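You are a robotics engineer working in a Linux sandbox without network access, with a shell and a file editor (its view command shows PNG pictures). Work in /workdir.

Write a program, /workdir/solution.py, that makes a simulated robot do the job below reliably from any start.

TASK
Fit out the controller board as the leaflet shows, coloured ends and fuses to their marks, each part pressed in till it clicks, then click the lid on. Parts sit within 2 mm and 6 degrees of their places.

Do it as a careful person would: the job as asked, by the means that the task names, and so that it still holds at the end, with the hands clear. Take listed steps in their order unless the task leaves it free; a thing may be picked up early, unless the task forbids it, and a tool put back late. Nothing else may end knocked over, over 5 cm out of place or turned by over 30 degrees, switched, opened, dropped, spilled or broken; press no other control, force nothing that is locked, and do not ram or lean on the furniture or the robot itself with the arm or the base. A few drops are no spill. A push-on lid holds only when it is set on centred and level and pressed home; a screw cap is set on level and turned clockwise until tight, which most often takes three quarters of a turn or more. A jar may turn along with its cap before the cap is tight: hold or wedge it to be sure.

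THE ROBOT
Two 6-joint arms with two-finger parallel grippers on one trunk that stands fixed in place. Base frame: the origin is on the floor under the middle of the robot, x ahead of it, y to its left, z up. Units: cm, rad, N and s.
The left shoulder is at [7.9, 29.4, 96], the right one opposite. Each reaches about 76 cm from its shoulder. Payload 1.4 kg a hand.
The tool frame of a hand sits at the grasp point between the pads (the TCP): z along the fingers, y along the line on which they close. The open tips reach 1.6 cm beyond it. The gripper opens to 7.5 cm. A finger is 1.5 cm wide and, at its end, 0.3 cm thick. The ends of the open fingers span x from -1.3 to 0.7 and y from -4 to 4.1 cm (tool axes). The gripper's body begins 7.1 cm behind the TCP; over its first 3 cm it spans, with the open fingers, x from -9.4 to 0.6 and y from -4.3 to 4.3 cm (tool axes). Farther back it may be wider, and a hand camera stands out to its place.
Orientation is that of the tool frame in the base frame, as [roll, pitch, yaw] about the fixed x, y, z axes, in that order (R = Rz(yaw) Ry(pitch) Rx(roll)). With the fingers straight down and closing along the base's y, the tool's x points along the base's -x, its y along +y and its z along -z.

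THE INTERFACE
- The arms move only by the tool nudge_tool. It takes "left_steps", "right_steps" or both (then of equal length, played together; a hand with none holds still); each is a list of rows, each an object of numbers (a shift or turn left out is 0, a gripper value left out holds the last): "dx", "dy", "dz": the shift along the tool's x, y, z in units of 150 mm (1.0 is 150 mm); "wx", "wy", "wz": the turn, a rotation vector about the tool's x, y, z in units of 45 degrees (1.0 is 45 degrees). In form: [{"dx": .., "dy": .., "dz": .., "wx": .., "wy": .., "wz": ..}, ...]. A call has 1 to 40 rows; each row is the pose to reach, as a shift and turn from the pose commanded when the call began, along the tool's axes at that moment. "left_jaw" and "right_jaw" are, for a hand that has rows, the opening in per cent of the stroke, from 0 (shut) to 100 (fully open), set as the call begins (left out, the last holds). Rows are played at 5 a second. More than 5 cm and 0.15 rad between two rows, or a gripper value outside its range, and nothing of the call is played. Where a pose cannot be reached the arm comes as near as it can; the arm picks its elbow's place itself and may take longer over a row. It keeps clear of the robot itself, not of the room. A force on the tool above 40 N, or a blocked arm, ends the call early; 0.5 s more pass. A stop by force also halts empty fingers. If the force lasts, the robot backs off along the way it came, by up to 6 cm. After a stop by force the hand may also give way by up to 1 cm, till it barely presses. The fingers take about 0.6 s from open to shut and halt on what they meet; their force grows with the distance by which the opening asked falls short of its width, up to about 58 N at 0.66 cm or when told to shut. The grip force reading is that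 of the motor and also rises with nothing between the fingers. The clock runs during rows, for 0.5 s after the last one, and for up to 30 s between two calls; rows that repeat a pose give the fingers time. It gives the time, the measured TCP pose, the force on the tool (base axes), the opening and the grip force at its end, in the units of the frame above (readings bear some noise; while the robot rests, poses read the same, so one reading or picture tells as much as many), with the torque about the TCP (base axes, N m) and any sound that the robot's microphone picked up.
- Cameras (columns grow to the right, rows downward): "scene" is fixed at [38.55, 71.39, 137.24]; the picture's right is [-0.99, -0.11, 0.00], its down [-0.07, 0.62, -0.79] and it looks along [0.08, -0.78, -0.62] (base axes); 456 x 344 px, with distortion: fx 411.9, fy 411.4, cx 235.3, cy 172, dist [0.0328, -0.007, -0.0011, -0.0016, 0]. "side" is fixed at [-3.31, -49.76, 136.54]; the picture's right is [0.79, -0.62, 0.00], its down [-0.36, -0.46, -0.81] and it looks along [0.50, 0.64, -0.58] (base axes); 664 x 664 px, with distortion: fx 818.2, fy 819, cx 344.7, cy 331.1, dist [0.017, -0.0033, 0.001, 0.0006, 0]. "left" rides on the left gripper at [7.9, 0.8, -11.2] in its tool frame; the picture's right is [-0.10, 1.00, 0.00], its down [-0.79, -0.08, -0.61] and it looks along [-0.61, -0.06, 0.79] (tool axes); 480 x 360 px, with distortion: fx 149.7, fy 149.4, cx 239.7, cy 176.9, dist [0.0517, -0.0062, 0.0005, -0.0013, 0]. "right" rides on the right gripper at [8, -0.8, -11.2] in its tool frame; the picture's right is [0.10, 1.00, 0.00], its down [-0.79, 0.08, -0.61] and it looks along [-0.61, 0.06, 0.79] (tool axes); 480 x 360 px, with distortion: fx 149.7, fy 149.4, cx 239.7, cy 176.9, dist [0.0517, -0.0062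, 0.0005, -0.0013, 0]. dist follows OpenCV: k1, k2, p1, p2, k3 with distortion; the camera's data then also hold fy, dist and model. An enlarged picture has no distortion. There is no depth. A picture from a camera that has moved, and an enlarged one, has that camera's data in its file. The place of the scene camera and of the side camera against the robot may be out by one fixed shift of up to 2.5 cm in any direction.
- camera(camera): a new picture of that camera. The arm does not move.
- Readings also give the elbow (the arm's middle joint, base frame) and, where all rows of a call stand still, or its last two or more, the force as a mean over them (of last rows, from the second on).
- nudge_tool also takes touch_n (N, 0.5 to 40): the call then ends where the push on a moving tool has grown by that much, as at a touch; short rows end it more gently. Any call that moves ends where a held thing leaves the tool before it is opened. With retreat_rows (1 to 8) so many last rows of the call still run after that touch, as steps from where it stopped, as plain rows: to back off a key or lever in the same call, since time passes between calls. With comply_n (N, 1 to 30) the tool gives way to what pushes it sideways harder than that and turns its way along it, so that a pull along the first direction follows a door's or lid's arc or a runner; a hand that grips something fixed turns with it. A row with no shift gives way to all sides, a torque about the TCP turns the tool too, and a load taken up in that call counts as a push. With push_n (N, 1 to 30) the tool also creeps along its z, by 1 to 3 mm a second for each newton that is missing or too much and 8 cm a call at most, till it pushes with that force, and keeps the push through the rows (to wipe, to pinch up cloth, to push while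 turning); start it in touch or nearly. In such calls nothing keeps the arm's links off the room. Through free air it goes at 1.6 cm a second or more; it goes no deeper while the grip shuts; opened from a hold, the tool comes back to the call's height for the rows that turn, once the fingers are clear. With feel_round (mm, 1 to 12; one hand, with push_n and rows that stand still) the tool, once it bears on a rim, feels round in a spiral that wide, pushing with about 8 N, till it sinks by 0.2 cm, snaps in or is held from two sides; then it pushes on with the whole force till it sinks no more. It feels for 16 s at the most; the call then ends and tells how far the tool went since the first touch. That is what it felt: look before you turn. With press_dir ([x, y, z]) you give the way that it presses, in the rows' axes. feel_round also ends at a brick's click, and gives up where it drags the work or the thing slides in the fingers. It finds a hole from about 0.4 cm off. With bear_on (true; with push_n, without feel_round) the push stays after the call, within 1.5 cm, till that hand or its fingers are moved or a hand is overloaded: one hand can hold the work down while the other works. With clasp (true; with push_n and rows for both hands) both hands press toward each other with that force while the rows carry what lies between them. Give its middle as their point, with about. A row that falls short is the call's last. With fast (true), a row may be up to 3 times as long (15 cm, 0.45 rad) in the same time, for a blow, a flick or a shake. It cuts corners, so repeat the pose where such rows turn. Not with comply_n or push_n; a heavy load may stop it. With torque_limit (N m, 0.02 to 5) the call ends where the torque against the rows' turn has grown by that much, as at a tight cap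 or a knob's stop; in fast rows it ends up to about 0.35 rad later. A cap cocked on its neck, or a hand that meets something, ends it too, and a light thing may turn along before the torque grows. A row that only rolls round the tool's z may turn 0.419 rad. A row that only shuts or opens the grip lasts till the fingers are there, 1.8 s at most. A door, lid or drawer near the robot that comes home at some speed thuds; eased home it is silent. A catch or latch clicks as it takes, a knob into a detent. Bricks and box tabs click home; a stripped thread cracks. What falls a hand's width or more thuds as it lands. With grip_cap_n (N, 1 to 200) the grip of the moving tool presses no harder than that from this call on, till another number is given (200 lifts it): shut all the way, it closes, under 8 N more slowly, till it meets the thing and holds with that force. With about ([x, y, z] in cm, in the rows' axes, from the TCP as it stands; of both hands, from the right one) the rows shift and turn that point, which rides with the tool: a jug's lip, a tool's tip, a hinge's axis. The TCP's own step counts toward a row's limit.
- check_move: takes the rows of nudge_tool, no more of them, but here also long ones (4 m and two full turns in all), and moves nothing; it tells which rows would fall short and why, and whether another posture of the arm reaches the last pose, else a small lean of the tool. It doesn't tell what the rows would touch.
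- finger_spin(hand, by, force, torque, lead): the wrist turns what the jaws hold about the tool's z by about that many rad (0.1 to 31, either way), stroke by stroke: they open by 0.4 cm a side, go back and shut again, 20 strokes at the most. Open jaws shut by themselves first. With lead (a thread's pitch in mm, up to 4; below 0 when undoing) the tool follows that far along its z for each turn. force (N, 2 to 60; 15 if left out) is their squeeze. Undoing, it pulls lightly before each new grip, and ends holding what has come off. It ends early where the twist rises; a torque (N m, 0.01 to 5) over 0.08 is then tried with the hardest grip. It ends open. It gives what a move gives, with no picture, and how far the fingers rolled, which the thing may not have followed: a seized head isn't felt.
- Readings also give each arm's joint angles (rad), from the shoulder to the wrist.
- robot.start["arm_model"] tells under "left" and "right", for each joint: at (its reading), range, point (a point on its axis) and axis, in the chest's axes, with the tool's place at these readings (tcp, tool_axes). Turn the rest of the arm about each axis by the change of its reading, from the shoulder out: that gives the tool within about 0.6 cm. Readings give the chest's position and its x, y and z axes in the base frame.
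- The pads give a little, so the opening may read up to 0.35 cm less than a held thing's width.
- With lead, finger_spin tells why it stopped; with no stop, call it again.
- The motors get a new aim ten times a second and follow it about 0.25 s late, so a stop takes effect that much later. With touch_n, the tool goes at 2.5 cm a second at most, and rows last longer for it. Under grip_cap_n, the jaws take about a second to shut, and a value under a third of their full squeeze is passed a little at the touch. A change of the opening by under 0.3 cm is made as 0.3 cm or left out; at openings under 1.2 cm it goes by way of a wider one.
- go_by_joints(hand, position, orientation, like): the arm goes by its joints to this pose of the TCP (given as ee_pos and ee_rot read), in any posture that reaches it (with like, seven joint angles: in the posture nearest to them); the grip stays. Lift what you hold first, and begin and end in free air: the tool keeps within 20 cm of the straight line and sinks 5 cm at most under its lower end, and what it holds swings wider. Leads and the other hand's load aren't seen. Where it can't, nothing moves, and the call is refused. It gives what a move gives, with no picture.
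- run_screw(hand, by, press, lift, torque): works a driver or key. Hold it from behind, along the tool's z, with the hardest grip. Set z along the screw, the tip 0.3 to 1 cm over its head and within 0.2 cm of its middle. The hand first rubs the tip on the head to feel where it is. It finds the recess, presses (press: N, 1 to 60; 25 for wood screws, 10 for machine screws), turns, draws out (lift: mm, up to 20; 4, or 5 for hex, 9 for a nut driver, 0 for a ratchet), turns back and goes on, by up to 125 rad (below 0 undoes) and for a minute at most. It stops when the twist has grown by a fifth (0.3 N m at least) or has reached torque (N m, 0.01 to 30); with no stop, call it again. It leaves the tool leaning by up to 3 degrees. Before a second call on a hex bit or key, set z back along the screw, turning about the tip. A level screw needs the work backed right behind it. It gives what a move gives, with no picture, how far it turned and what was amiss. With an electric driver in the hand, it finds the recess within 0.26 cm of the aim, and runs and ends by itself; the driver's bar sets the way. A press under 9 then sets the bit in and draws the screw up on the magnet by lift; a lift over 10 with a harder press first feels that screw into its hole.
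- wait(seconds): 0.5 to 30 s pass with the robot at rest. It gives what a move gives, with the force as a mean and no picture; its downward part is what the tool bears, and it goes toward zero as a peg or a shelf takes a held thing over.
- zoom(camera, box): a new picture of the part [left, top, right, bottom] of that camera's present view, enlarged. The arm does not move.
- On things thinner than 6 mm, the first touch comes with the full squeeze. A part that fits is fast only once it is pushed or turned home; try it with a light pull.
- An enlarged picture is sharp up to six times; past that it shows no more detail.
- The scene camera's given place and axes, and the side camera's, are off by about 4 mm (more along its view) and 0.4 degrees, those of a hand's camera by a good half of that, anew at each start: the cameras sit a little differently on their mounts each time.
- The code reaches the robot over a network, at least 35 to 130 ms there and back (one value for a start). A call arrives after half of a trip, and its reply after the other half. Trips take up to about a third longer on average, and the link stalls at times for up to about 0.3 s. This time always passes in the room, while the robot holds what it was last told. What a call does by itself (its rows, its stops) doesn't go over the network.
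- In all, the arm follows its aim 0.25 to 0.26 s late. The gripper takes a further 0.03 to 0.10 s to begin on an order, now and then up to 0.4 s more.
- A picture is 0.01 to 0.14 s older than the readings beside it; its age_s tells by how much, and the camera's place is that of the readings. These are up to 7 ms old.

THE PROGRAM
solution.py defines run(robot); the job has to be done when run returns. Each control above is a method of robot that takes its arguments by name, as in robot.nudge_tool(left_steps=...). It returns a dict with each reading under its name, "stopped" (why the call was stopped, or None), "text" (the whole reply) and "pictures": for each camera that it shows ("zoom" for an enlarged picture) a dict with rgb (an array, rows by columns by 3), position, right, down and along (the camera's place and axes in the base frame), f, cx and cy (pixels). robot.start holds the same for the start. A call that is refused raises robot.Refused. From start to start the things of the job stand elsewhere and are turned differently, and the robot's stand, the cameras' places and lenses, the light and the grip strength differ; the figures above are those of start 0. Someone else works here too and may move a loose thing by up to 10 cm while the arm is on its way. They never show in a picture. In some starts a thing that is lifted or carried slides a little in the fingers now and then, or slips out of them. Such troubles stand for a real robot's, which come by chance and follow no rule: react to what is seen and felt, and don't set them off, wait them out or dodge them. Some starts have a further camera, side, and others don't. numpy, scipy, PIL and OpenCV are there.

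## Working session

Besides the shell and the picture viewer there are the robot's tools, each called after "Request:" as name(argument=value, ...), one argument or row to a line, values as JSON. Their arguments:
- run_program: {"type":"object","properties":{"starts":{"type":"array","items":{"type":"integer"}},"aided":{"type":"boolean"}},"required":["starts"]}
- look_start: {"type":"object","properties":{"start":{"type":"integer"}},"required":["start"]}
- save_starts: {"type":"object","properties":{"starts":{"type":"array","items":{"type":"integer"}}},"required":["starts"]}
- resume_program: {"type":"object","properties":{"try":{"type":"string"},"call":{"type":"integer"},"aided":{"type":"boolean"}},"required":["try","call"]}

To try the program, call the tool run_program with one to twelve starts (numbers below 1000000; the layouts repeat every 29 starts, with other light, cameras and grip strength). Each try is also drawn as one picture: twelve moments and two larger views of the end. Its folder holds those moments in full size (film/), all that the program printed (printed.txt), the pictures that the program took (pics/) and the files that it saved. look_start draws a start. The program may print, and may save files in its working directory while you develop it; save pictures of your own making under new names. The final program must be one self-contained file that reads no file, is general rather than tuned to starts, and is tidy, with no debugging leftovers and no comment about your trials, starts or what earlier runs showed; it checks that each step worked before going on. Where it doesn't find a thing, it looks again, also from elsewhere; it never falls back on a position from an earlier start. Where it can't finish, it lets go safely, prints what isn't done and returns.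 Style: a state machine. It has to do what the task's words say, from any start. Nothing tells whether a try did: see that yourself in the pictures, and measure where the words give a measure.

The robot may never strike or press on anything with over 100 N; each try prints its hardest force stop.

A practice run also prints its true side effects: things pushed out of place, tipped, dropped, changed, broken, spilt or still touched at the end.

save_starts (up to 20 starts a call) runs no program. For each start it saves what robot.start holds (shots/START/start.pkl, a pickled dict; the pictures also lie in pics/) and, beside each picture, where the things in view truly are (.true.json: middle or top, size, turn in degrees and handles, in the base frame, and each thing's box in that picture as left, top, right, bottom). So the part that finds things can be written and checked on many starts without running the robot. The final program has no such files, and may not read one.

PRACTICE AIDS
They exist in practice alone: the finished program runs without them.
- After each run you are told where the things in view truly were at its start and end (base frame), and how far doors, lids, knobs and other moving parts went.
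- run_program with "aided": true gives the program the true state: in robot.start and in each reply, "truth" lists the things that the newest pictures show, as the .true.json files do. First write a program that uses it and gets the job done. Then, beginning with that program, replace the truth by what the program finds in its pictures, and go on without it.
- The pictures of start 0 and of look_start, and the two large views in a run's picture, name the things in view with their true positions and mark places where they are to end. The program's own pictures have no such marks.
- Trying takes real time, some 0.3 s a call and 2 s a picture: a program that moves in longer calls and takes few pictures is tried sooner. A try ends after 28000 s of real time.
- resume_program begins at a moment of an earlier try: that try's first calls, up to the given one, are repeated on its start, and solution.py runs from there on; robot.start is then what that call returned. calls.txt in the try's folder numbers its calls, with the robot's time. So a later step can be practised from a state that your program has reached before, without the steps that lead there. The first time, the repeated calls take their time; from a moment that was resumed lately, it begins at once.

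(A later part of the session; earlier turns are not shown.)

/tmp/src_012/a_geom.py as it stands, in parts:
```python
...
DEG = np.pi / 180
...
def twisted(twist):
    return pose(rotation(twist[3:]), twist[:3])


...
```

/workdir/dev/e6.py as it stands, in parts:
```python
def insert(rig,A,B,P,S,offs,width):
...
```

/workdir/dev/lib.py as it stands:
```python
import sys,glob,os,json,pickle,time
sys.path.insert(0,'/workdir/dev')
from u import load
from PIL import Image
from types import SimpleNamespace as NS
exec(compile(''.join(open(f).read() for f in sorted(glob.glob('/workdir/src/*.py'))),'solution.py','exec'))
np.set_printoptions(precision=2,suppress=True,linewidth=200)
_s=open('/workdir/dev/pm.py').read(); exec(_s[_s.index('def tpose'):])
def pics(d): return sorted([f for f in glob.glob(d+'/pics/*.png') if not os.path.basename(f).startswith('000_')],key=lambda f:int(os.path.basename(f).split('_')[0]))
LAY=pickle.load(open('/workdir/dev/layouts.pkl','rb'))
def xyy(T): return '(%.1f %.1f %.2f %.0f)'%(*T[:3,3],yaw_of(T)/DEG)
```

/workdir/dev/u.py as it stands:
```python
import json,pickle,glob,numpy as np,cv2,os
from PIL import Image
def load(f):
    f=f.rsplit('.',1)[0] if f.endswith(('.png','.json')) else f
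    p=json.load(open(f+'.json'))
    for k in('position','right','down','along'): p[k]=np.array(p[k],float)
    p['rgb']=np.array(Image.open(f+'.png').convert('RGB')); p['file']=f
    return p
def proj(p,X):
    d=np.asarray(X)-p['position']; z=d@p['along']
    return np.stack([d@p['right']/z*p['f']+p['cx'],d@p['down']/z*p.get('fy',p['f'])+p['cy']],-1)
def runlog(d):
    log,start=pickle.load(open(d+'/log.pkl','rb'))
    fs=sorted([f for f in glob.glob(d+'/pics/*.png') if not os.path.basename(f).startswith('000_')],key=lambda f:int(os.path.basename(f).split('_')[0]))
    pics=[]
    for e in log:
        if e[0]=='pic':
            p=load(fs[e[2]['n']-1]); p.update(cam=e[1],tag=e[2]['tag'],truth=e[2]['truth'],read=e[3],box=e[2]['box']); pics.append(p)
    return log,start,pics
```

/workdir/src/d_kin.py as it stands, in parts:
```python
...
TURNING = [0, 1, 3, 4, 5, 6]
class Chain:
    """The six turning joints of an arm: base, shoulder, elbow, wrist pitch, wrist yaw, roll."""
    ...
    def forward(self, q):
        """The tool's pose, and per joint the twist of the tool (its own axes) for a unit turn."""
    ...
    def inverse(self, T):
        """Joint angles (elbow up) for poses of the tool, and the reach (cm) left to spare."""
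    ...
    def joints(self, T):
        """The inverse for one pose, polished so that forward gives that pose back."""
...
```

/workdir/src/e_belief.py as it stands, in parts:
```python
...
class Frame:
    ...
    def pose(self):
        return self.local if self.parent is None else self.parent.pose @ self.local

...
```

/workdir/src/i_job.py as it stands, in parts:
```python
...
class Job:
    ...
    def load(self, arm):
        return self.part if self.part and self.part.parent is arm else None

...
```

```bash
cd /workdir && cat v/t23.py; python3 v/t23.py runs/015_start29 516 553 | cut -c1-230; python3 v/t23.py runs/015_start30 444 468 | cut -c1-230
```

```text
import sys; sys.path.insert(0,'/workdir/dev')
from lib import *
np.set_printoptions(precision=3)
U=np.r_[15.0,15,15,np.full(3,np.pi/4)]
def rd(r,s): return pose(Rotation.from_euler('xyz',r[s+'_ee_rot']).as_matrix(),r[s+'_ee_pos'])
d=sys.argv[1]; a,b=int(sys.argv[2]),int(sys.argv[3])
start,calls=pickle.load(open(d+'/rec.pkl','rb'))
cmd={s:rd(start,s) for s in('left','right')}
tm={int(l.split()[0]):l.split()[1] for l in open(d+'/calls.txt') if l[0].isdigit()}
for i,(n,k,r) in enumerate(calls):
    if n=='nudge_tool':
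        s='left' if 'left_steps' in k else 'right'; rows=k[s+'_steps']
        T=cmd[s]@twisted(np.array([rows[-1][x] for x in("dx","dy","dz","wx","wy","wz")])*U); cmd[s]=rd(r,s) if r['stopped'] else T
        if a<=i<b: print(i,tm.get(i+1),'move',len(rows),'cmd',T[:3,3],'read-cmd',rd(r,s)[:3,3]-T[:3,3],(rotation_vector(rd(r,s)@inv(T))/DEG).round(2),np.array(r[s+'_joint angles'])[TURNING])
    elif n=='zoom' and a<=i<b:
        s=k['camera']; P=picture_pose(r['pictures']['zoom'])@inv(inv(rd(start,s))@picture_pose(start['pictures'][s])); T=cmd[s]
        print(i,tm.get(i+1),'   zoom',' '*28,'read-cmd',P[:3,3]-T[:3,3],(rotation_vector(P@inv(T))/DEG).round(2),r['pictures']['zoom'].get('age_s'))
516 826.0 move 23 cmd [51.689 -4.677 80.997] read-cmd [0.151 0.167 0.103] [ 0.03 -0.27  0.53] [ 0.545  1.058  0.974  0.665  1.026 -0.874]
517 826.1    zoom                              read-cmd [0.02  0.221 0.158] [ 0.02 -0.32  0.62] 0.036
518 828.4 move 8 cmd [51.887 -4.697 78.629] read-cmd [-0.247 -0.003  0.151] [-0.41  0.29 -0.63] [ 0.55   1.087  1.011  0.599  1.026 -0.869]
519 828.5    zoom                              read-cmd [-0.398  0.053  0.2  ] [-0.34  0.26 -0.64] 0.034
520 830.1 move 5 cmd [51.938 -4.593 77.395] read-cmd [-0.358  0.053 -0.035] [-0.17  0.81 -0.46] [ 0.548  1.11   1.025  0.569  1.026 -0.869]
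521 830.2    zoom                              read-cmd [-0.486  0.099  0.035] [-0.14  0.77 -0.41] 0.043
522 831.5 move 3 cmd [52.031 -4.705 77.012] read-cmd [-0.451  0.055 -0.152] [-0.41  0.81 -0.52] [ 0.552  1.117  1.03   0.552  1.031 -0.869]
523 831.6    zoom                              read-cmd [-0.595  0.126 -0.102] [-0.36  0.68 -0.4 ] 0.02
524 832.9 move 3 cmd [51.825 -4.665 77.377] read-cmd [-0.285 -0.015 -0.467] [-0.29  0.35 -0.44] [ 0.552  1.115  1.031  0.552  1.031 -0.866]
525 833.0    zoom                              read-cmd [-0.431  0.046 -0.396] [-0.25  0.32 -0.38] 0.021
526 834.2 move 3 cmd [51.894 -4.612 77.383] read-cmd [-0.324 -0.058 -0.463] [-0.22  0.46 -0.44] [ 0.552  1.115  1.031  0.552  1.031 -0.866]
527 834.4    zoom                              read-cmd [-0.469  0.012 -0.389] [-0.19  0.38 -0.41] 0.021
528 835.6 move 3 cmd [51.84  -4.653 77.277] read-cmd [-0.29  -0.047 -0.357] [-0.58  0.51 -0.31] [ 0.552  1.115  1.031  0.552  1.031 -0.864]
529 835.7    zoom                              read-cmd [-0.441  0.023 -0.294] [-0.55  0.44 -0.3 ] 0.021
530 837.0 move 3 cmd [51.917 -4.567 77.312] read-cmd [-0.447  0.007 -0.482] [-0.26  0.9  -0.07] [ 0.55   1.115  1.037  0.552  1.031 -0.866]
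531 837.1    zoom                              read-cmd [-0.575  0.065 -0.45 ] [-0.26  0.8   0.02] 0.045
532 838.4 move 3 cmd [52.075 -4.66  77.53 ] read-cmd [-0.495  0.08  -0.63 ] [ 0.23  1.   -0.07] [ 0.55   1.115  1.033  0.552  1.031 -0.866]
533 838.5    zoom                              read-cmd [-0.647  0.141 -0.544] [0.23 0.92 0.02] 0.022
534 839.7 move 3 cmd [52.118 -4.66  77.561] read-cmd [-0.258  0.08  -0.441] [0.13 0.67 0.15] [ 0.546  1.115  1.026  0.552  1.03  -0.867]
535 839.8    zoom                              read-cmd [-0.409  0.154 -0.374] [0.14 0.64 0.12] 0.046
536 842.5 move 7 cmd [52.118 -4.66  77.561] read-cmd [-0.228  0.09  -0.421] [0.07 0.62 0.07] [ 0.546  1.115  1.026  0.552  1.03  -0.869]
537 843.9 move 4 cmd [51.852 -4.547 78.881] read-cmd [-0.102  0.077 -0.581] [-0.04  0.03 -0.07] [ 0.546  1.087  1.033  0.572  1.028 -0.869]
538 844.0    zoom                              read-cmd [-0.274  0.168 -0.531] [-0.02 -0.02  0.01] 0.016
539 849.5 move 24 cmd [59.702 19.424 81.555] read-cmd [-0.432  0.016 -0.715] [ 0.03  1.54 -0.96] [0.23  0.796 1.513 0.171 1.717 0.129]
540 849.6    zoom                              read-cmd [-0.396  0.001 -0.641] [ 0.07  1.58 -0.84] 0.017
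541 851.9 move 8 cmd [59.444 19.381 79.24 ] read-cmd [-0.254 -0.011 -0.25 ] [-0.5   0.9  -0.59] [0.232 0.829 1.541 0.106 1.721 0.129]
542 852.0    zoom                              read-cmd [-0.247  0.001 -0.238] [-0.41  0.94 -0.52] 0.019
543 853.7 move 4 cmd [59.627 19.322 78.949] read-cmd [-0.697  0.098 -0.539] [-0.4   2.44 -0.09] [ 0.237  0.812  1.628 -0.016  1.731  0.122]
544 853.8    zoom                              read-cmd [-0.684  0.082 -0.503] [-0.35  2.44 -0.03] 0.038
545 855.3 move 3 cmd [59.548 19.265 78.742] read-cmd [-0.638  0.095 -0.402] [-0.1   2.18 -0.38] [ 0.239  0.812  1.634 -0.024  1.737  0.122]
546 855.5    zoom                              read-cmd [-0.641  0.087 -0.354] [-0.05  2.19 -0.37] 0.031
547 857.0 move 3 cmd [59.499 19.225 78.59 ] read-cmd [-0.589  0.155 -0.3  ] [-0.16  2.13 -0.32] [ 0.239  0.813  1.634 -0.024  1.737  0.122]
548 857.1    zoom                              read-cmd [-0.593  0.154 -0.248] [-0.09  2.16 -0.29] 0.024
549 858.6 move 3 cmd [59.502 19.237 78.581] read-cmd [-0.602  0.113 -0.271] [ 0.06  1.92 -0.41] [ 0.241  0.812  1.639 -0.031  1.742  0.12 ]
550 858.7    zoom                              read-cmd [-0.582  0.133 -0.216] [ 0.14  1.96 -0.3 ] 0.017
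551 861.2 move 8 cmd [59.443 19.204 77.7  ] read-cmd [-0.553  0.266  0.39 ] [ 0.84  1.71 -0.26] [ 0.243  0.817  1.641 -0.038  1.752  0.119]
552 861.4    zoom                              read-cmd [-0.546  0.271  0.427] [ 0.86  1.74 -0.2 ] 0.018
444 742.2 move 7 cmd [44.74  18.719 79.363] read-cmd [-0.04   0.161  0.037] [0.16 0.22 0.59] [0.436 0.515 2.039 0.209 2.159 0.942]
445 742.4    zoom                              read-cmd [-0.055  0.207  0.13 ] [0.19 0.2  0.46] 0.09
446 744.1 move 4 cmd [44.799 18.84  78.738] read-cmd [-0.019 -0.07   0.092] [-0.45  0.57 -0.03] [0.457 0.529 2.072 0.134 2.206 0.942]
447 744.2    zoom                              read-cmd [-0.046 -0.027  0.176] [-0.38  0.56 -0.17] 0.093
448 745.8 move 3 cmd [44.872 18.629 78.981] read-cmd [-0.082  0.001 -0.111] [-0.34  0.58 -0.04] [0.461 0.529 2.073 0.129 2.21  0.942]
449 745.9    zoom                              read-cmd [-0.122  0.024 -0.047] [-0.23  0.53 -0.13] 0.092
450 748.5 move 8 cmd [44.794 18.659 78.064] read-cmd [0.036 0.141 0.466] [ 0.77 -0.07  0.11] [0.464 0.543 2.077 0.113 2.232 0.941]
451 748.6    zoom                              read-cmd [-0.003  0.183  0.539] [ 0.86 -0.1  -0.03] 0.114
452 753.4 move 19 cmd [44.696 18.618 77.764] read-cmd [0.214 0.242 0.666] [ 1.66 -0.42 -0.06] [0.469 0.548 2.077 0.105 2.248 0.934]
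453 753.5    zoom                              read-cmd [0.173 0.283 0.773] [ 1.72 -0.42 -0.22] 0.105
454 755.4 move 5 cmd [44.719 18.733 78.796] read-cmd [ 0.251  0.147 -0.096] [ 0.55 -0.37 -0.04] [0.452 0.536 2.07  0.126 2.211 0.942]
455 755.6    zoom                              read-cmd [ 0.241  0.222 -0.026] [ 0.61 -0.4  -0.24] 0.118
456 757.1 move 3 cmd [44.695 18.831 78.978] read-cmd [ 0.095 -0.041 -0.258] [-0.07  0.07 -0.16] [0.457 0.534 2.07  0.133 2.211 0.942]
457 757.2    zoom                              read-cmd [ 0.073  0.017 -0.193] [ 0.03  0.06 -0.17] 0.1
458 758.7 move 3 cmd [44.743 18.64  79.032] read-cmd [-0.113  0.17  -0.262] [ 0.39  0.5  -0.16] [0.459 0.529 2.075 0.134 2.211 0.942]
459 758.9    zoom                              read-cmd [-0.139  0.193 -0.179] [ 0.44  0.51 -0.31] 0.103
460 760.4 move 3 cmd [44.96  18.364 79.114] read-cmd [-0.12   0.276 -0.204] [0.53 0.49 0.19] [0.461 0.529 2.07  0.134 2.211 0.942]
461 760.6    zoom                              read-cmd [-0.17   0.305 -0.11 ] [0.6  0.46 0.1 ] 0.115
462 763.3 move 9 cmd [44.807 18.521 78.057] read-cmd [0.183 0.299 0.453] [ 0.88 -0.17  0.22] [0.461 0.545 2.07  0.117 2.227 0.942]
463 763.4    zoom                              read-cmd [0.133 0.316 0.553] [ 0.95 -0.15  0.13] 0.117
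464 768.1 move 19 cmd [44.596 18.452 77.757] read-cmd [0.394 0.328 0.713] [ 1.61 -0.85  0.03] [0.469 0.546 2.077 0.099 2.244 0.939]
465 768.3    zoom                              read-cmd [0.327 0.352 0.801] [ 1.72 -0.85 -0.04] 0.099
466 770.2 move 5 cmd [44.756 18.686 78.832] read-cmd [ 0.214  0.124 -0.042] [ 0.53 -0.1  -0.32] [0.454 0.534 2.068 0.129 2.208 0.941]
467 770.3    zoom                              read-cmd [0.121 0.181 0.007] [ 0.66 -0.04 -0.41] 0.104
```

```bash
cd /workdir && cat v/pp.py && python3 v/pp.py runs/015_start30 3 500 201 203 205 206 207 212
```

```text
# pp.py run cols cell i j k / a:b:c  -> v/a.png montage of pictures by number (1-based)
import sys,glob,os
from PIL import Image, ImageDraw
d,cols,s=sys.argv[1],int(sys.argv[2]),int(sys.argv[3])
fs=sorted([f for f in glob.glob(d+'/pics/*.png') if not os.path.basename(f).startswith('000_')],key=lambda f:int(os.path.basename(f).split('_')[0]))
idx=[]
for a in sys.argv[4:]: idx+=list(range(*map(int,a.split(':')))) if ':' in a else [int(a)]
idx=[i if i>0 else len(fs)+1+i for i in idx]
ims=[Image.open(fs[i-1]).convert('RGB') for i in idx]; ims=[im.resize((s,int(im.size[1]*s/im.size[0])),Image.LANCZOS) for im in ims]
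h=max(im.size[1] for im in ims); W=Image.new('RGB',(s*cols,h*((len(ims)+cols-1)//cols)))
for i,im in enumerate(ims):
    ImageDraw.Draw(im).text((2,2),str(idx[i]),fill=(255,255,0)); W.paste(im,((i%cols)*s,(i//cols)*h))
W.save('/workdir/v/a.png')
```

View /workdir/v/a.png

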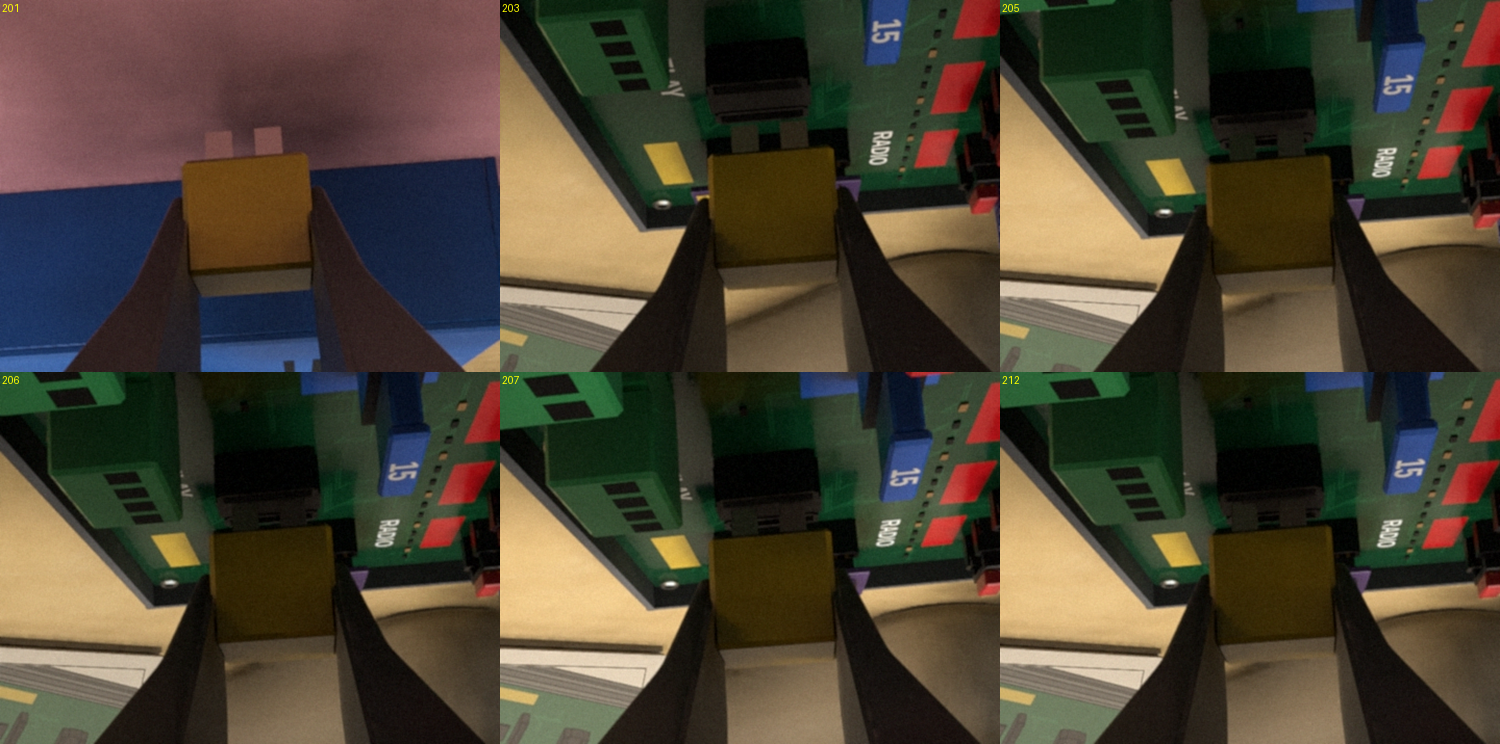

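```bash
cd /workdir && awk '/lean 40/,0' runs/015_start39/trace.txt | cut -c1-175 | head -48
```

```text
== motor driver left head 0 lean 40 cost 3.0 at [58.8  3.5 74.6] to slot [51.9 22.6]
  approach #112
    p60 motor 0.92/83 tool[-0.31 -0.36  4.11| 0.6 -0.1 -0.2] F[-9.  3.  0.] w3.19
  straddle #114
    p61 motor 0.78/82 tool[-0.06  0.21  1.82| 0.8 -0.4  0.2] F[-7.  2.  1.] w3.19
    p62 motor 0.79/92 tool[ 0.05  0.06  0.76| 0.3 -0.2 -0.0] F[-3.  1.  2.] w3.19
    p63 motor 0.75/74 tool[-0.05 -0.14  0.06|-0.1 -0.0  0.1] F[-6.  2.  2.] w3.19
  take #120
    p64 motor 0.50/52 held[ 0.28 -0.00  0.59| 0.5 -0.5  0.2] F[11. -4. -2.] w1.95
  carry #123
    p65 board 0.84/304
  align #125
    p66 board 0.67/108 motor 0.72/63 off[-0.33  0.17  1.48| 0.5 13.7 -0.1] held[-0.02  0.01  0.47| 0.9 13.1  0.1] F[-4.  1.  2.] w1.95
    p67 board 0.62/79 motor 0.80/37 off[-0.58  0.30  0.57| 1.0  3.0  0.2] held[-0.03 -0.00  0.68| 0.7 13.6  0.0] F[-1. -0.  4.] w1.95
    p68 board 0.56/73 motor 0.79/33 off[-0.64  0.34  0.45| 0.8  2.1  0.2] held[-0.03 -0.00  0.68| 0.7 13.6  0.0] F[-2. -0.  4.] w1.95
    p69 board 0.63/74 motor 0.76/35 off[-0.60  0.37  0.44| 0.8  1.6  0.1] held[-0.03 -0.00  0.68| 0.7 13.6  0.0] F[-1. -0.  4.] w1.95
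    p70 board 0.63/74 motor 0.76/35 off[-0.59  0.37  0.43| 0.8  1.7  0.1] held[-0.03 -0.00  0.68| 0.7 13.6  0.0] F[-3. -0.  4.] w1.95
  press #135
    p71 board 0.53/61 motor 0.00/0 MISS off[-0.63  0.28  0.41| 0.6  0.1  1.4] held[-0.03 -0.00  0.68| 0.7 13.6  0.0] F[-8.  1. 11.] w1.95
    p72 board 0.65/36 motor 0.00/0 MISS off[-0.76  0.21  0.45| 0.2 -1.4  2.7] held[-0.03 -0.00  0.68| 0.7 13.6  0.0] F[-3.  0.  6.] w1.95
    p73 board 0.64/66 motor 0.00/0 MISS off[-0.67  0.14  0.45|-0.1 -2.5  3.3] held[-0.03 -0.00  0.68| 0.7 13.6  0.0] F[ 0. -0.  4.] w1.95
    p74 board 0.59/66 motor 0.00/0 MISS off[-0.49  0.23  0.41| 0.4 -2.7  4.1] held[-0.03 -0.00  0.68| 0.7 13.6  0.0] F[-13.   2.  15.] w1.95
  align #143
    p75 board 0.60/74 motor 0.87/27 off[-0.26 -0.01  0.64| 0.4  0.6 -0.6] held[-0.03 -0.00  0.68| 0.7 13.6  0.0] F[-4. -1. -2.] w1.95
    p76 board 0.57/68 motor 0.93/27 off[-1.07  0.07  0.51|-0.1  1.2  0.4] held[-0.03 -0.00  0.68| 0.7 13.6  0.0] F[-2. -1. -2.] w1.95
    p77 board 0.72/72 motor 0.91/42 off[-0.10  0.15  1.00|-0.1  0.0  0.8] held[-0.03 -0.00  0.68| 0.7 13.6  0.0] F[-4.  0.  3.] w1.95
    p78 board 0.63/71 motor 0.84/26 off[-0.05 -0.02  1.00| 0.1  0.1 -0.3] held[-0.03 -0.00  0.68| 0.7 13.6  0.0] F[-4.  0.  2.] w1.95
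  press #151
    p79 board 0.65/74 motor 0.00/0 MISS off[-0.30  0.04  0.23| 0.3  0.3 -0.2] held[-0.03 -0.00  0.67| 0.7 13.6 -0.0] F[-4.  1.  3.] w1.95
    p80 board 0.61/75 motor 0.00/0 MISS off[-0.11  0.01  0.13| 0.4  0.1  0.1] held[-0.03 -0.00  0.67| 0.7 13.6 -0.0] F[-11.   1.  10.] w1.95
    p81 board 0.76/77 motor 0.00/0 MISS off[-0.35  0.03  0.15|-0.2 -1.0  2.3] held[-0.03 -0.00  0.67| 0.7 13.6 -0.0] F[-3.  0.  4.] w1.95
    p82 board 0.52/53 motor 0.00/0 MISS off[-0.29 -0.02  0.18|-0.3 -1.1  2.4] held[-0.03 -0.00  0.67| 0.7 13.6 -0.0] F[-11.   1.  12.] w1.95
    p83 board 0.32/22 MISS motor 0.00/0 MISS off[ 0.57 -0.20  0.21|-1.1 -2.5  2.3] held[-0.03 -0.00  0.67| 0.7 13.6 -0.0] F[-1. -0.  5.] w1.95
    p84 board 0.70/37 motor 0.00/0 MISS off[ 0.62  0.53 -0.06|-1.5 -2.8  4.9] held[-0.03 -0.00  0.67| 0.7 13.6  0.0] F[-3.  0.  9.] w1.95
    p85 board 0.44/30 motor 0.00/0 MISS off[ 0.72  0.68 -0.06|-1.0 -3.6  6.2] held[-0.03 -0.00  0.67| 0.7 13.6  0.0] F[-5.  0.  9.] w1.95
    p86 board 0.34/35 MISS motor 0.00/0 MISS off[ 0.71  0.50 -0.03|-0.7 -4.1  6.4] held[-0.03 -0.00  0.67| 0.7 13.6  0.0] F[-4.  1.  9.] w1.95
    p87 board 0.15/6 MISS motor 0.00/0 MISS off[ 0.71  0.47 -0.04|-0.5 -5.1  6.9] held[-0.03 -0.00  0.67| 0.7 13.6  0.0] F[-8.  2. 13.] w1.95
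    p88 board 0.00/0 MISS motor 0.00/0 MISS off[ 0.88  0.25 -0.06|-0.5 -6.1  7.1] held[-0.03 -0.00  0.67| 0.7 13.6  0.0] F[-2.  0.  9.] w1.95
    p89 board 0.00/0 MISS motor 0.00/0 MISS off[ 0.86  0.12 -0.15|-0.1 -6.1  6.9] held[-0.03 -0.00  0.67| 0.7 13.6  0.0] F[-2.  3. 19.] w1.95
    p90 board 0.00/0 MISS motor 0.00/0 MISS off[ 0.78 -0.07 -0.15|-0.1 -6.4  6.5] held[-0.03 -0.00  0.67| 0.7 13.6  0.0] F[ 4.  5. 24.] w1.95
  align #175
    p91 board 0.38/51 motor 0.94/33 off[-0.46 -0.41  0.80|-0.2  0.0 -2.8] held[-0.03 -0.00  0.67| 0.7 13.6  0.0] F[-0. -0. -4.] w1.95
    p92 board 0.66/62 motor 0.95/70 off[ 0.40  0.11  1.13|-1.1 -12.7 -0.8] held[ 0.25 -0.01  0.59| 0.1  1.2  1.3] F[-4.  1.  2.] w1.95
    p93 board 0.73/135 motor 0.77/89 off[-0.02  0.04  1.20| 0.6 11.5  0.3] held[-0.01  0.01  0.46| 0.7 13.6  1.3] F[-5.  1.  2.] w1.95
  press #181
    p94 board 0.66/78 motor 0.75/21 off[-1.03  0.40  0.17| 0.2  2.2  1.0] held[ 0.02  0.01  0.66| 0.7 14.2  1.3] F[-6.  1. 10.] w1.95
    p95 board 0.47/49 motor 0.89/31 off[ 0.19  0.07  0.53|-0.3 -0.1  1.2] held[ 0.02  0.01  0.66| 0.7 14.2  1.3] F[-2.  1.  1.] w1.95
    p96 board 0.55/54 motor 0.86/30 off[ 0.64  0.11  0.44|-0.4 -0.3  1.1] held[ 0.02  0.01  0.66| 0.7 14.2  1.3] F[-1.  1.  5.] w1.95
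```

```bash
cd /workdir && for s in 40 54; do awk '/== lid.*to slot/,0' runs/015_start$s/trace.txt | cut -c1-175 | head -34; done
```

```text
== lid right head 0 lean 45 cost 2.4 at [ 46.6 -26.9  74.7] to slot [49.4 12.6]
  approach #545
    p233 lid 0.94/303 tool[-0.40  0.21  3.65| 0.5  0.6  0.7] F[-1. -0.  2.] w6.22
  straddle #548
    p234 lid 0.85/311 tool[-0.24  0.06  1.63| 0.2  0.4  0.2] F[-0. -0.  3.] w6.22
    p235 lid 0.76/288 tool[-0.13  0.00  0.40| 0.1  0.2  0.1] F[-0. -0.  3.] w6.22
    p236 lid 0.72/279 tool[-0.07  0.03 -0.04| 0.1  0.2  0.2] F[ 0. -0.  3.] w6.22
  take #554
    p237 lid 0.75/287 held[ 0.05 -0.02  0.15|-0.1 -0.5 -0.1] F[-1.  0. -4.] w4.96
  carry #557
    p238 board 0.49/123 motor 0.72/18 at(46.7 8.5 75.28 -173) motor 0.79/26 at(43.6 8.1 75.30 -173) motor 0.00/0 MISS at(53.1 9.2 75.28 -173) motor 0.00/0 MISS at(49.9 8.9 75.
  align #560
    p239 board 0.39/55 lid 0.80/367 off[-1.08 -0.07  3.55|-1.1  1.2  1.6] held[ 0.06 -0.02  0.13|-0.1 -0.6  0.1] F[1. 2. 0.] w4.96
    p240 board 0.74/62 lid 0.81/357 off[-0.44 -0.29  1.44|-0.5  1.3  0.3] held[ 0.06 -0.03  0.14|-0.1 -0.4  0.3] F[-6. -8. -1.] w4.96
    p241 board 0.90/60 lid 0.79/349 off[-0.13  0.03  0.79| 0.2  0.5  0.2] held[ 0.08 -0.04  0.14|-0.0 -0.4  0.2] F[-1. -1.  1.] w4.96
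    p242 board 0.91/62 lid 0.80/358 off[-0.10 -0.01  0.86| 0.0  0.4  0.1] held[ 0.09 -0.06  0.13|-0.0 -0.4  0.3] F[-4. -6. -2.] w4.96
  press #568
    p243 board 0.81/60 lid 0.80/344 off[-0.02 -0.01  0.52| 0.2  1.2  0.1] held[ 0.10 -0.07  0.16| 0.1  0.6  0.3] F[0. 0. 4.] w4.96
    p244 board 0.84/53 lid 0.81/350 off[ 0.04 -0.02  0.36| 0.2  1.9  0.1] held[ 0.11 -0.09  0.18| 0.1  1.5  0.3] F[-4. -6.  6.] w4.96
    p245 board 0.56/63 lid 0.77/313 off[ 0.65  0.02  0.32| 0.1  2.2 -0.5] held[-0.11 -0.08  0.13|-0.0  3.6  0.3] F[-4. -5.  3.] w4.96
    p246 board 0.90/45 lid 0.77/321 off[ 0.62  0.04  0.32| 0.2  2.1 -0.5] held[-0.11 -0.11  0.16| 0.0  3.9  0.3] F[3. 4. 9.] w4.96
    p247 board 0.86/76 lid 0.76/320 off[ 0.76  0.10  0.33| 0.2  2.0 -0.8] held[-0.13 -0.12  0.19|-0.0  4.9  0.3] F[-2. -3.  5.] w4.96
    p248 board 0.88/51 lid 0.78/323 off[ 0.76  0.10  0.32| 0.3  1.9 -0.7] held[-0.13 -0.13  0.22|-0.2  5.5  0.2] F[5. 6. 8.] w4.96
    p249 board 0.72/73 lid 0.79/326 off[ 0.82  0.10  0.27| 0.3  2.0 -0.9] held[-0.14 -0.13  0.24|-0.3  6.2  0.3] F[-3. -4.  7.] w4.96
    p250 board 0.67/66 lid 0.80/327 off[ 0.80  0.12  0.25| 0.3  2.0 -0.9] held[-0.16 -0.14  0.27|-0.5  6.9  0.2] F[-1. -2.  7.] w4.96
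    p251 board 0.61/54 lid 0.79/322 off[ 0.74  0.14  0.24| 0.3  2.0 -1.0] held[-0.18 -0.15  0.31|-0.6  7.6  0.3] F[-1. -2.  9.] w4.96
    p252 board 0.57/65 lid 0.80/327 off[ 0.75  0.13  0.22| 0.4  2.0 -1.0] held[-0.19 -0.14  0.33|-0.8  8.1  0.3] F[ 0. -0. 10.] w4.96
    p253 board 0.57/55 lid 0.80/320 off[ 0.74  0.13  0.21| 0.4  2.0 -1.0] held[-0.20 -0.15  0.37|-0.9  8.8  0.3] F[-2. -3. 10.] w4.96
    p254 board 0.66/57 lid 0.82/326 off[ 0.72  0.10  0.21| 0.4  1.9 -0.9] held[-0.22 -0.14  0.41|-1.0  9.3  0.4] F[ 3.  4. 12.] w5.00
  align #592
    p255 board 0.78/54 lid 0.81/364 off[-0.22  0.07  0.45| 0.6  1.2  0.3] held[-0.32 -0.15  0.34|-0.9 10.2  0.5] F[ 6.  8. -3.] w4.96
    p256 board 0.82/56 lid 0.81/358 off[-0.20  0.04  0.62| 0.0  0.8  0.4] held[-0.36 -0.17  0.35|-0.8 10.3  0.6] F[-0. -1. -3.] w4.96
    p257 board 0.80/56 lid 0.81/359 off[-0.24  0.05  0.62|-0.0  0.7  0.4] held[-0.39 -0.14  0.32|-0.9 10.3  0.6] F[ 5.  7. -3.] w4.96
    p258 board 0.79/56 lid 0.81/359 off[-0.21  0.04  0.62|-0.0  0.7  0.5] held[-0.42 -0.13  0.32|-0.9 10.4  0.8] F[ 1.  2. -4.] w4.96
== lid right head 0 lean 45 cost 2.3 at [ 48.6 -27.4  74.3] to slot [53.7 11.5]
  approach #581
    p265 lid 0.95/306 tool[-0.53  0.06  3.61| 0.3  0.8  0.4] F[-0. -0.  2.] w6.22
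  straddle #584
    p266 lid 0.89/329 tool[-0.23 -0.04  1.61| 0.1  0.4  0.2] F[ 0. -1.  2.] w6.22
    p267 lid 0.78/299 tool[-0.18 -0.05  0.43| 0.0  0.5  0.1] F[-1. -1.  3.] w6.22
    p268 lid 0.76/296 tool[-0.11 -0.05  0.01| 0.1  0.3  0.1] F[ 0. -1.  3.] w6.22
  take #590
    p269 lid 0.78/301 held[ 0.14 -0.04  0.03| 0.0 -0.4 -0.1] F[ 1.  0. -5.] w4.97
  carry #593
    p270 board 0.51/157 motor 0.85/22 at(55.6 16.3 74.91 18) motor 0.87/27 at(46.3 13.4 74.92 19) motor 0.78/18 at(58.6 17.3 74.91 17) motor 0.93/27 at(52.4 15.3 74.92 18) mot
  align #596
    p271 board 0.30/63 MISS lid 0.74/340 off[-0.23 -0.13  3.65|-0.7  1.8  1.1] held[ 0.15 -0.04  0.02| 0.0  0.0  0.1] F[0. 0. 1.] w4.97
    p272 board 0.51/37 lid 0.76/375 off[-1.14  0.19  1.32|-0.3  1.4  0.3] held[ 0.15 -0.03 -0.01| 0.2  0.0  0.1] F[ 6.  6. -2.] w4.97
    p273 board 0.89/63 lid 0.75/381 off[-0.41 -0.06  0.80|-0.4  0.9  0.4] held[ 0.17 -0.00 -0.02| 0.1  0.0  0.2] F[-6. -6.  0.] w4.97
    p274 board 0.89/63 lid 0.75/375 off[-0.18  0.01  1.03|-0.1  0.5  0.2] held[ 0.17  0.00 -0.03| 0.1  0.0  0.3] F[-6. -6. -1.] w4.97
    p275 board 0.92/65 lid 0.75/374 off[-0.18 -0.00  1.02|-0.1  0.5  0.2] held[ 0.17  0.00 -0.03| 0.1 -0.1  0.4] F[-1. -1. -0.] w4.97
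    p276 board 0.92/65 lid 0.75/373 off[-0.19 -0.01  1.00|-0.1  0.5  0.2] held[ 0.17  0.00 -0.03| 0.1 -0.0  0.4] F[1. 2. 0.] w4.97
  press #608
    p277 board 0.91/62 lid 0.77/374 off[-0.07  0.09  0.57| 0.2  0.5  0.1] held[ 0.19 -0.00 -0.01| 0.1  0.2  0.3] F[-0.  0.  5.] w4.97
    p278 board 0.93/64 lid 0.79/376 off[ 0.05  0.09  0.34| 0.2  1.4  0.2] held[ 0.18 -0.00  0.01| 0.1  1.3  0.4] F[-0. -0.  5.] w4.97
    p279 board 0.63/62 lid 0.79/369 off[ 0.48  0.12  0.29| 0.2  2.6 -0.0] held[-0.12 -0.01 -0.02|-0.1  4.2  0.5] F[-2. -1.  1.] w4.97
    p280 board 0.89/67 lid 0.76/354 off[ 0.52  0.12  0.22| 0.2  2.3 -0.0] held[-0.14 -0.01  0.00|-0.2  4.5  0.4] F[4. 7. 5.] w4.97
    p281 board 0.71/70 lid 0.79/376 off[ 0.57  0.12  0.21| 0.2  2.4  0.0] held[-0.17 -0.01  0.04|-0.3  5.4  0.4] F[-1. -1.  4.] w4.97
    p282 board 0.86/66 lid 0.77/357 off[ 0.52  0.15  0.22| 0.3  2.2  0.0] held[-0.18  0.00  0.05|-0.4  5.9  0.4] F[6. 7. 5.] w4.97
    p283 board 0.88/67 lid 0.78/353 off[ 0.54  0.13  0.22| 0.4  2.2  0.1] held[-0.20  0.01  0.08|-0.5  6.7  0.4] F[5. 7. 6.] w4.97
    p284 board 0.86/66 lid 0.77/361 off[ 0.55  0.15  0.19| 0.5  2.2  0.1] held[-0.22  0.00  0.12|-0.6  7.2  0.4] F[2. 3. 7.] w4.97
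    p285 board 0.88/68 lid 0.77/359 off[ 0.54  0.15  0.17| 0.5  2.2  0.1] held[-0.24  0.00  0.15|-0.9  7.9  0.4] F[-5. -3.  6.] w4.97
    p286 board 0.89/68 lid 0.78/361 off[ 0.53  0.16  0.17| 0.5  2.2  0.2] held[-0.26  0.00  0.18|-1.0  8.5  0.4] F[-3. -2.  7.] w4.98
    p287 board 0.86/66 lid 0.77/370 off[ 0.52  0.16  0.15| 0.5  2.2  0.3] held[-0.26  0.02  0.21|-1.2  9.0  0.4] F[3. 6. 9.] w4.98
    p288 board 0.88/67 lid 0.78/383 off[ 0.50  0.17  0.16| 0.6  2.2  0.4] held[-0.28  0.03  0.24|-1.3  9.6  0.3] F[1. 4. 9.] w4.98
  align #632
    p289 board 0.77/54 lid 0.77/378 off[-0.43  0.24  0.36| 0.8  1.5  0.7] held[-0.36 -0.01  0.18|-1.2 10.2  0.3] F[ 7.  8. -4.] w4.98
    p290 board 0.71/50 lid 0.76/371 off[-0.43  0.24  0.41| 0.4  1.3  0.7] held[-0.38 -0.04  0.18|-1.1 10.3  0.3] F[ 3.  4. -4.] w4.98
```

```bash
cd /workdir && cat dev/lib.py; ls runs | tr '\n' ' '; cat > v/t30.py <<'EOF'
import sys,glob; sys.path.insert(0,'/workdir/dev')
from lib import *
U=np.r_[15.0,15,15,np.full(3,np.pi/4)]
def rd(r,s): return pose(Rotation.from_euler('xyz',r[s+'_ee_rot']).as_matrix(),r[s+'_ee_pos'])
out={}
for d in sorted(sum([glob.glob('runs/%s_*'%p) for p in sys.argv[1:]],[])):
    start,calls=pickle.load(open(d+'/rec.pkl','rb'))
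    cmd={s:rd(start,s) for s in('left','right')}; ch={s:Chain(start,s) for s in cmd}
    last={s:ch[s].joints(cmd[s]) for s in cmd}; D={s:[] for s in cmd}
    for i,(n,k,r) in enumerate(calls):
        if n!='nudge_tool': continue
        s='left' if 'left_steps' in k else 'right'; rows=k[s+'_steps']
        Ts=[cmd[s]@twisted(np.array([row[x] for x in("dx","dy","dz","wx","wy","wz")])*U) for row in rows]
        T=Ts[-1]; hold=sum(np.allclose(t,T) for t in Ts); cmd[s]=rd(r,s) if r['stopped'] else T
        q=ch[s].joints(rd(r,s)); qc=ch[s].joints(T); P,J=ch[s].forward(q)
        F=np.array(r.get(s+'_mean force',r[s+'_wrist_force'])); M=np.array(r[s+'_torque'])
        tau=J.T@np.r_[P[:3,:3].T@F/100,P[:3,:3].T@M]
        ok=not r['stopped'] and 'reach' not in r['text'] and 'body' not in r['text']
        D[s].append(dict(i=i,q=q,qc=qc,q0=last[s],tau=tau,F=F,M=M,hold=hold,ok=ok,T=P,J=J,n=len(rows),w=r[s+'_grip_width'],qr=np.array(r[s+'_joint angles'])[TURNING])); last[s]=q
    for s in D: out[d[5:],s]=(ch[s],{k:np.array([x[k] for x in D[s]]) for k in D[s][0]})
pickle.dump(out,open('v/arm.pkl','wb'))
np.set_printoptions(precision=2,suppress=True,linewidth=200)
for key,(ch,D) in out.items():
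    m=D['ok']&(D['hold']>=3)
    if m.sum()<80: continue
    e=(D['q']-D['qc'])[m]/DEG; tau=D['tau'][m]
    C=[np.polyfit(tau[:,j],e[:,j],1) for j in range(6)]
    res=[np.std(e[:,j]-np.polyval(C[j],tau[:,j])) for j in range(6)]
    print(key[0],key[1][0],m.sum(),'deg/Nm',np.array(C)[:,0],'off',np.array(C)[:,1],'res',np.array(res))
EOF
python3 v/t30.py 013 015
```

```text
import sys,glob,os,json,pickle,time
sys.path.insert(0,'/workdir/dev')
from u import load
from PIL import Image
from types import SimpleNamespace as NS
exec(compile(''.join(open(f).read() for f in sorted(glob.glob('/workdir/src/*.py'))),'solution.py','exec'))
np.set_printoptions(precision=2,suppress=True,linewidth=200)
_s=open('/workdir/dev/pm.py').read(); exec(_s[_s.index('def tpose'):])
def pics(d): return sorted([f for f in glob.glob(d+'/pics/*.png') if not os.path.basename(f).startswith('000_')],key=lambda f:int(os.path.basename(f).split('_')[0]))
LAY=pickle.load(open('/workdir/dev/layouts.pkl','rb'))
def xyy(T): return '(%.1f %.1f %.2f %.0f)'%(*T[:3,3],yaw_of(T)/DEG)
003_start2 004_start12 005_start26 005_start3 005_start6 006_start26 007_start26 008_start12 009_start12 009_start13 009_start3 010_start12 010_start13 010_start3 011_start13 011_start3 011_start5 012_start0 012_start1 012_start23 012_start25 012_start28 012_start9 013_start0 013_start1 013_start10 013_start11 013_start14 013_start15 013_start2 013_start4 013_start6 013_start7 013_start8 013_start9 014_start9 015_start29 015_start30 015_start33 015_start34 015_start35 015_start38 015_start39 015_start40 015_start49 015_start51 015_start52 015_start54 013_start0 l 102 deg/Nm [ 0.16  0.14  0.1  -0.1   2.97  2.39] off [-0.02  0.03 -0.24  1.73 -0.08 -0.01] res [0.06 0.24 0.29 1.44 0.27 0.28]
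013_start1 l 297 deg/Nm [0.1  0.13 0.11 0.28 1.96 2.07] off [ 0.07 -0.12  0.02  0.48  0.13 -0.13] res [0.11 0.22 0.31 1.2  0.55 0.53]
013_start10 l 253 deg/Nm [ 0.04  0.11  0.12 -0.26  1.11  1.78] off [ 0.06 -0.21  0.13  0.28  0.07 -0.05] res [0.08 0.22 0.25 0.66 0.41 0.44]
013_start10 r 80 deg/Nm [0.14 0.15 0.   0.09 0.52 1.5 ] off [ 0.02 -0.08 -0.1   0.23  0.09  0.15] res [0.08 0.2  0.27 0.51 0.32 0.38]
013_start11 l 190 deg/Nm [ 0.51  0.03  0.2  -0.15 -4.11 -7.55] off [-0.14 -0.32  0.14  0.38 -0.14  1.48] res [ 5.54  2.7   3.87  0.84  2.22 11.76]
013_start11 r 151 deg/Nm [-0.    0.13  0.04 -0.07  0.83  1.59] off [-0.01 -0.08 -0.03  0.23  0.07  0.04] res [0.11 0.32 0.41 0.53 0.45 0.37]
013_start14 l 208 deg/Nm [ 0.08  0.13  0.06 -0.01  0.07  1.28] off [ 0.04 -0.01 -0.    0.2  -0.08 -0.04] res [0.08 0.26 0.29 0.61 0.39 0.39]
013_start15 l 217 deg/Nm [ 0.16  0.12  0.07 -0.07  1.85  1.7 ] off [-0.05 -0.09  0.04  0.15  0.06  0.02] res [0.08 0.25 0.3  0.78 0.42 0.35]
013_start15 r 84 deg/Nm [ 0.12  0.09  0.06 -0.06 -0.06  1.44] off [-0.01 -0.16 -0.08  0.33 -0.02  0.02] res [0.08 0.21 0.34 0.63 0.41 0.37]
013_start2 l 221 deg/Nm [0.09 0.13 0.04 0.03 1.16 1.12] off [ 0.04 -0.06 -0.07  0.35  0.03  0.02] res [0.1  0.26 0.35 0.65 0.42 0.44]
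013_start4 l 239 deg/Nm [ 0.1   0.13  0.06 -0.07  2.03  1.46] off [-0.03 -0.06 -0.11  0.34 -0.01 -0.01] res [0.08 0.23 0.32 0.62 0.38 0.37]
013_start7 l 217 deg/Nm [ 0.02  0.12  0.1  -0.03  0.55  0.67] off [-0.01 -0.15  0.1   0.32 -0.03  0.03] res [0.08 0.27 0.38 0.78 0.36 0.35]
013_start8 l 278 deg/Nm [ 0.1   0.13  0.07 -0.09  1.16  1.62] off [-0.04 -0.09  0.03  0.27  0.09 -0.01] res [0.07 0.24 0.27 0.66 0.42 0.37]
013_start9 r 112 deg/Nm [ 0.56  0.24  0.   -0.16  1.44 -0.61] off [-0.6   1.51 -7.09  5.71 -0.18 -0.84] res [0.69 1.22 4.11 2.99 0.35 0.99]
015_start29 l 284 deg/Nm [0.13 0.09 0.12 0.08 2.36 0.9 ] off [-0.05  0.09 -0.04  0.82 -0.27 -0.21] res [0.1  0.53 0.71 1.48 0.49 0.39]
015_start30 l 243 deg/Nm [0.13 0.14 0.06 0.02 1.24 1.5 ] off [-0.11  0.09 -0.27  0.34  0.14 -0.13] res [0.09 0.24 0.29 0.55 0.47 0.45]
015_start33 l 247 deg/Nm [ 0.13  0.13  0.08 -0.11  3.46  1.61] off [ 0.03 -0.1   0.08  0.17  0.09  0.01] res [0.09 0.27 0.38 0.59 0.44 0.39]
015_start34 l 222 deg/Nm [ 0.13  0.11  0.06 -0.15  0.47  1.13] off [ 0.02 -0.16 -0.04  0.39  0.04  0.08] res [0.07 0.22 0.32 0.72 0.4  0.32]
015_start34 r 171 deg/Nm [ 0.04  0.1  -0.03  0.07  0.45  0.94] off [-0.02 -0.12  0.13  0.02 -0.18 -0.01] res [0.08 0.25 0.32 0.45 0.41 0.35]
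015_start35 l 224 deg/Nm [0.13 0.12 0.06 0.02 2.04 1.77] off [ 0.01  0.06 -0.03  0.3  -0.01  0.03] res [0.1  0.39 0.32 0.63 0.44 0.39]
015_start38 l 162 deg/Nm [ 0.07  0.18 -0.06  0.01  1.    1.08] off [-0.05  0.04 -0.06  0.32  0.06 -0.01] res [0.48 1.88 1.79 1.02 0.82 0.63]
015_start39 l 138 deg/Nm [0.13 0.14 0.07 0.92 2.02 2.08] off [-0.08 -0.15 -0.11  0.01  0.06 -0.  ] res [0.13 0.26 0.39 1.61 0.51 0.42]
015_start40 l 178 deg/Nm [ 0.12  0.1   0.08 -0.13  1.04  0.97] off [-0.02 -0.21  0.09  0.31  0.04  0.14] res [0.09 0.26 0.37 0.7  0.37 0.35]
015_start40 r 207 deg/Nm [0.1  0.13 0.04 1.11 2.01 3.89] off [-0.05  0.01 -0.1  -0.57  0.05 -0.04] res [0.09 0.2  0.33 1.47 0.74 0.5 ]
015_start49 l 269 deg/Nm [ 0.14  0.1   0.06 -0.09  0.95  0.81] off [-0.05 -0.18  0.19  0.27 -0.07 -0.03] res [0.08 0.28 0.42 0.7  0.41 0.35]
015_start51 l 247 deg/Nm [ 0.1   0.1   0.06 -0.01  2.15  0.78] off [-0.04 -0.01 -0.17  0.45 -0.04  0.04] res [0.09 0.27 0.38 0.63 0.39 0.4 ]
015_start51 r 96 deg/Nm [ 0.14  0.11  0.02  0.04 -1.04  1.33] off [-0.02 -0.19  0.08  0.2  -0.04 -0.08] res [0.09 0.23 0.31 0.43 0.34 0.44]
015_start52 l 336 deg/Nm [0.12 0.13 0.11 0.83 2.37 3.23] off [ 0.   -0.13 -0.11  0.1   0.05 -0.1 ] res [0.11 0.27 0.34 1.47 0.5  0.51]
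015_start54 l 211 deg/Nm [ 0.14  0.12  0.08 -0.22  2.81  1.65] off [ 0.04 -0.07 -0.13  0.46  0.02  0.06] res [0.1  0.25 0.32 0.65 0.5  0.44]
015_start54 r 195 deg/Nm [0.12 0.14 0.09 1.12 0.86 3.18] off [-0.   -0.06 -0.02 -0.47 -0.15  0.03] res [0.1  0.23 0.34 1.48 0.58 0.46]
```

```bash
cd /workdir && python3 -c "import matplotlib; print(matplotlib.__version__)"; cat > v/t31.py <<'EOF'
import sys,glob; sys.path.insert(0,'/workdir/dev')
from lib import *
out=pickle.load(open('v/arm.pkl','rb'))
import matplotlib; matplotlib.use('Agg'); import matplotlib.pyplot as plt
ch,D=out[sys.argv[1],sys.argv[2]]
fig,ax=plt.subplots(8,1,figsize=(16,13),sharex=True)
e=(D['q']-D['qc'])/DEG; x=np.arange(len(e))
for j in range(6):
    s=np.sign(D['qc']-D['q0'])[:,j]
    ax[j].scatter(x,e[:,j],c=np.where(s>0,'r','b'),s=9); ax[j].grid(); ax[j].set_ylabel('e%d'%(j+1)); a=ax[j].twinx(); a.plot(x,D['q'][:,j]/DEG,'g',lw=.6)
ax[6].plot(D['F'][:,2]); ax[6].grid()
ax[7].plot(np.arcsin(D['T'][:,0,2])/DEG,label='lean x'); ax[7].plot(np.arcsin(D['T'][:,1,2])/DEG); ax[7].plot(ch.inverse(D['T'])[1],'k'); ax[7].grid()
plt.tight_layout(); plt.savefig('v/a.png',dpi=85)
EOF
python3 v/t31.py 015_start29 left
```

```text
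Traceback (most recent call last):
  File "<string>", line 1, in <module>
    import matplotlib; print(matplotlib.__version__)
    ^^^^^^^^^^^^^^^^^
ModuleNotFoundError: No module named 'matplotlib'
Traceback (most recent call last):
  File "/workdir/v/t31.py", line 4, in <module>
    import matplotlib; matplotlib.use('Agg'); import matplotlib.pyplot as plt
    ^^^^^^^^^^^^^^^^^
ModuleNotFoundError: No module named 'matplotlib'
```

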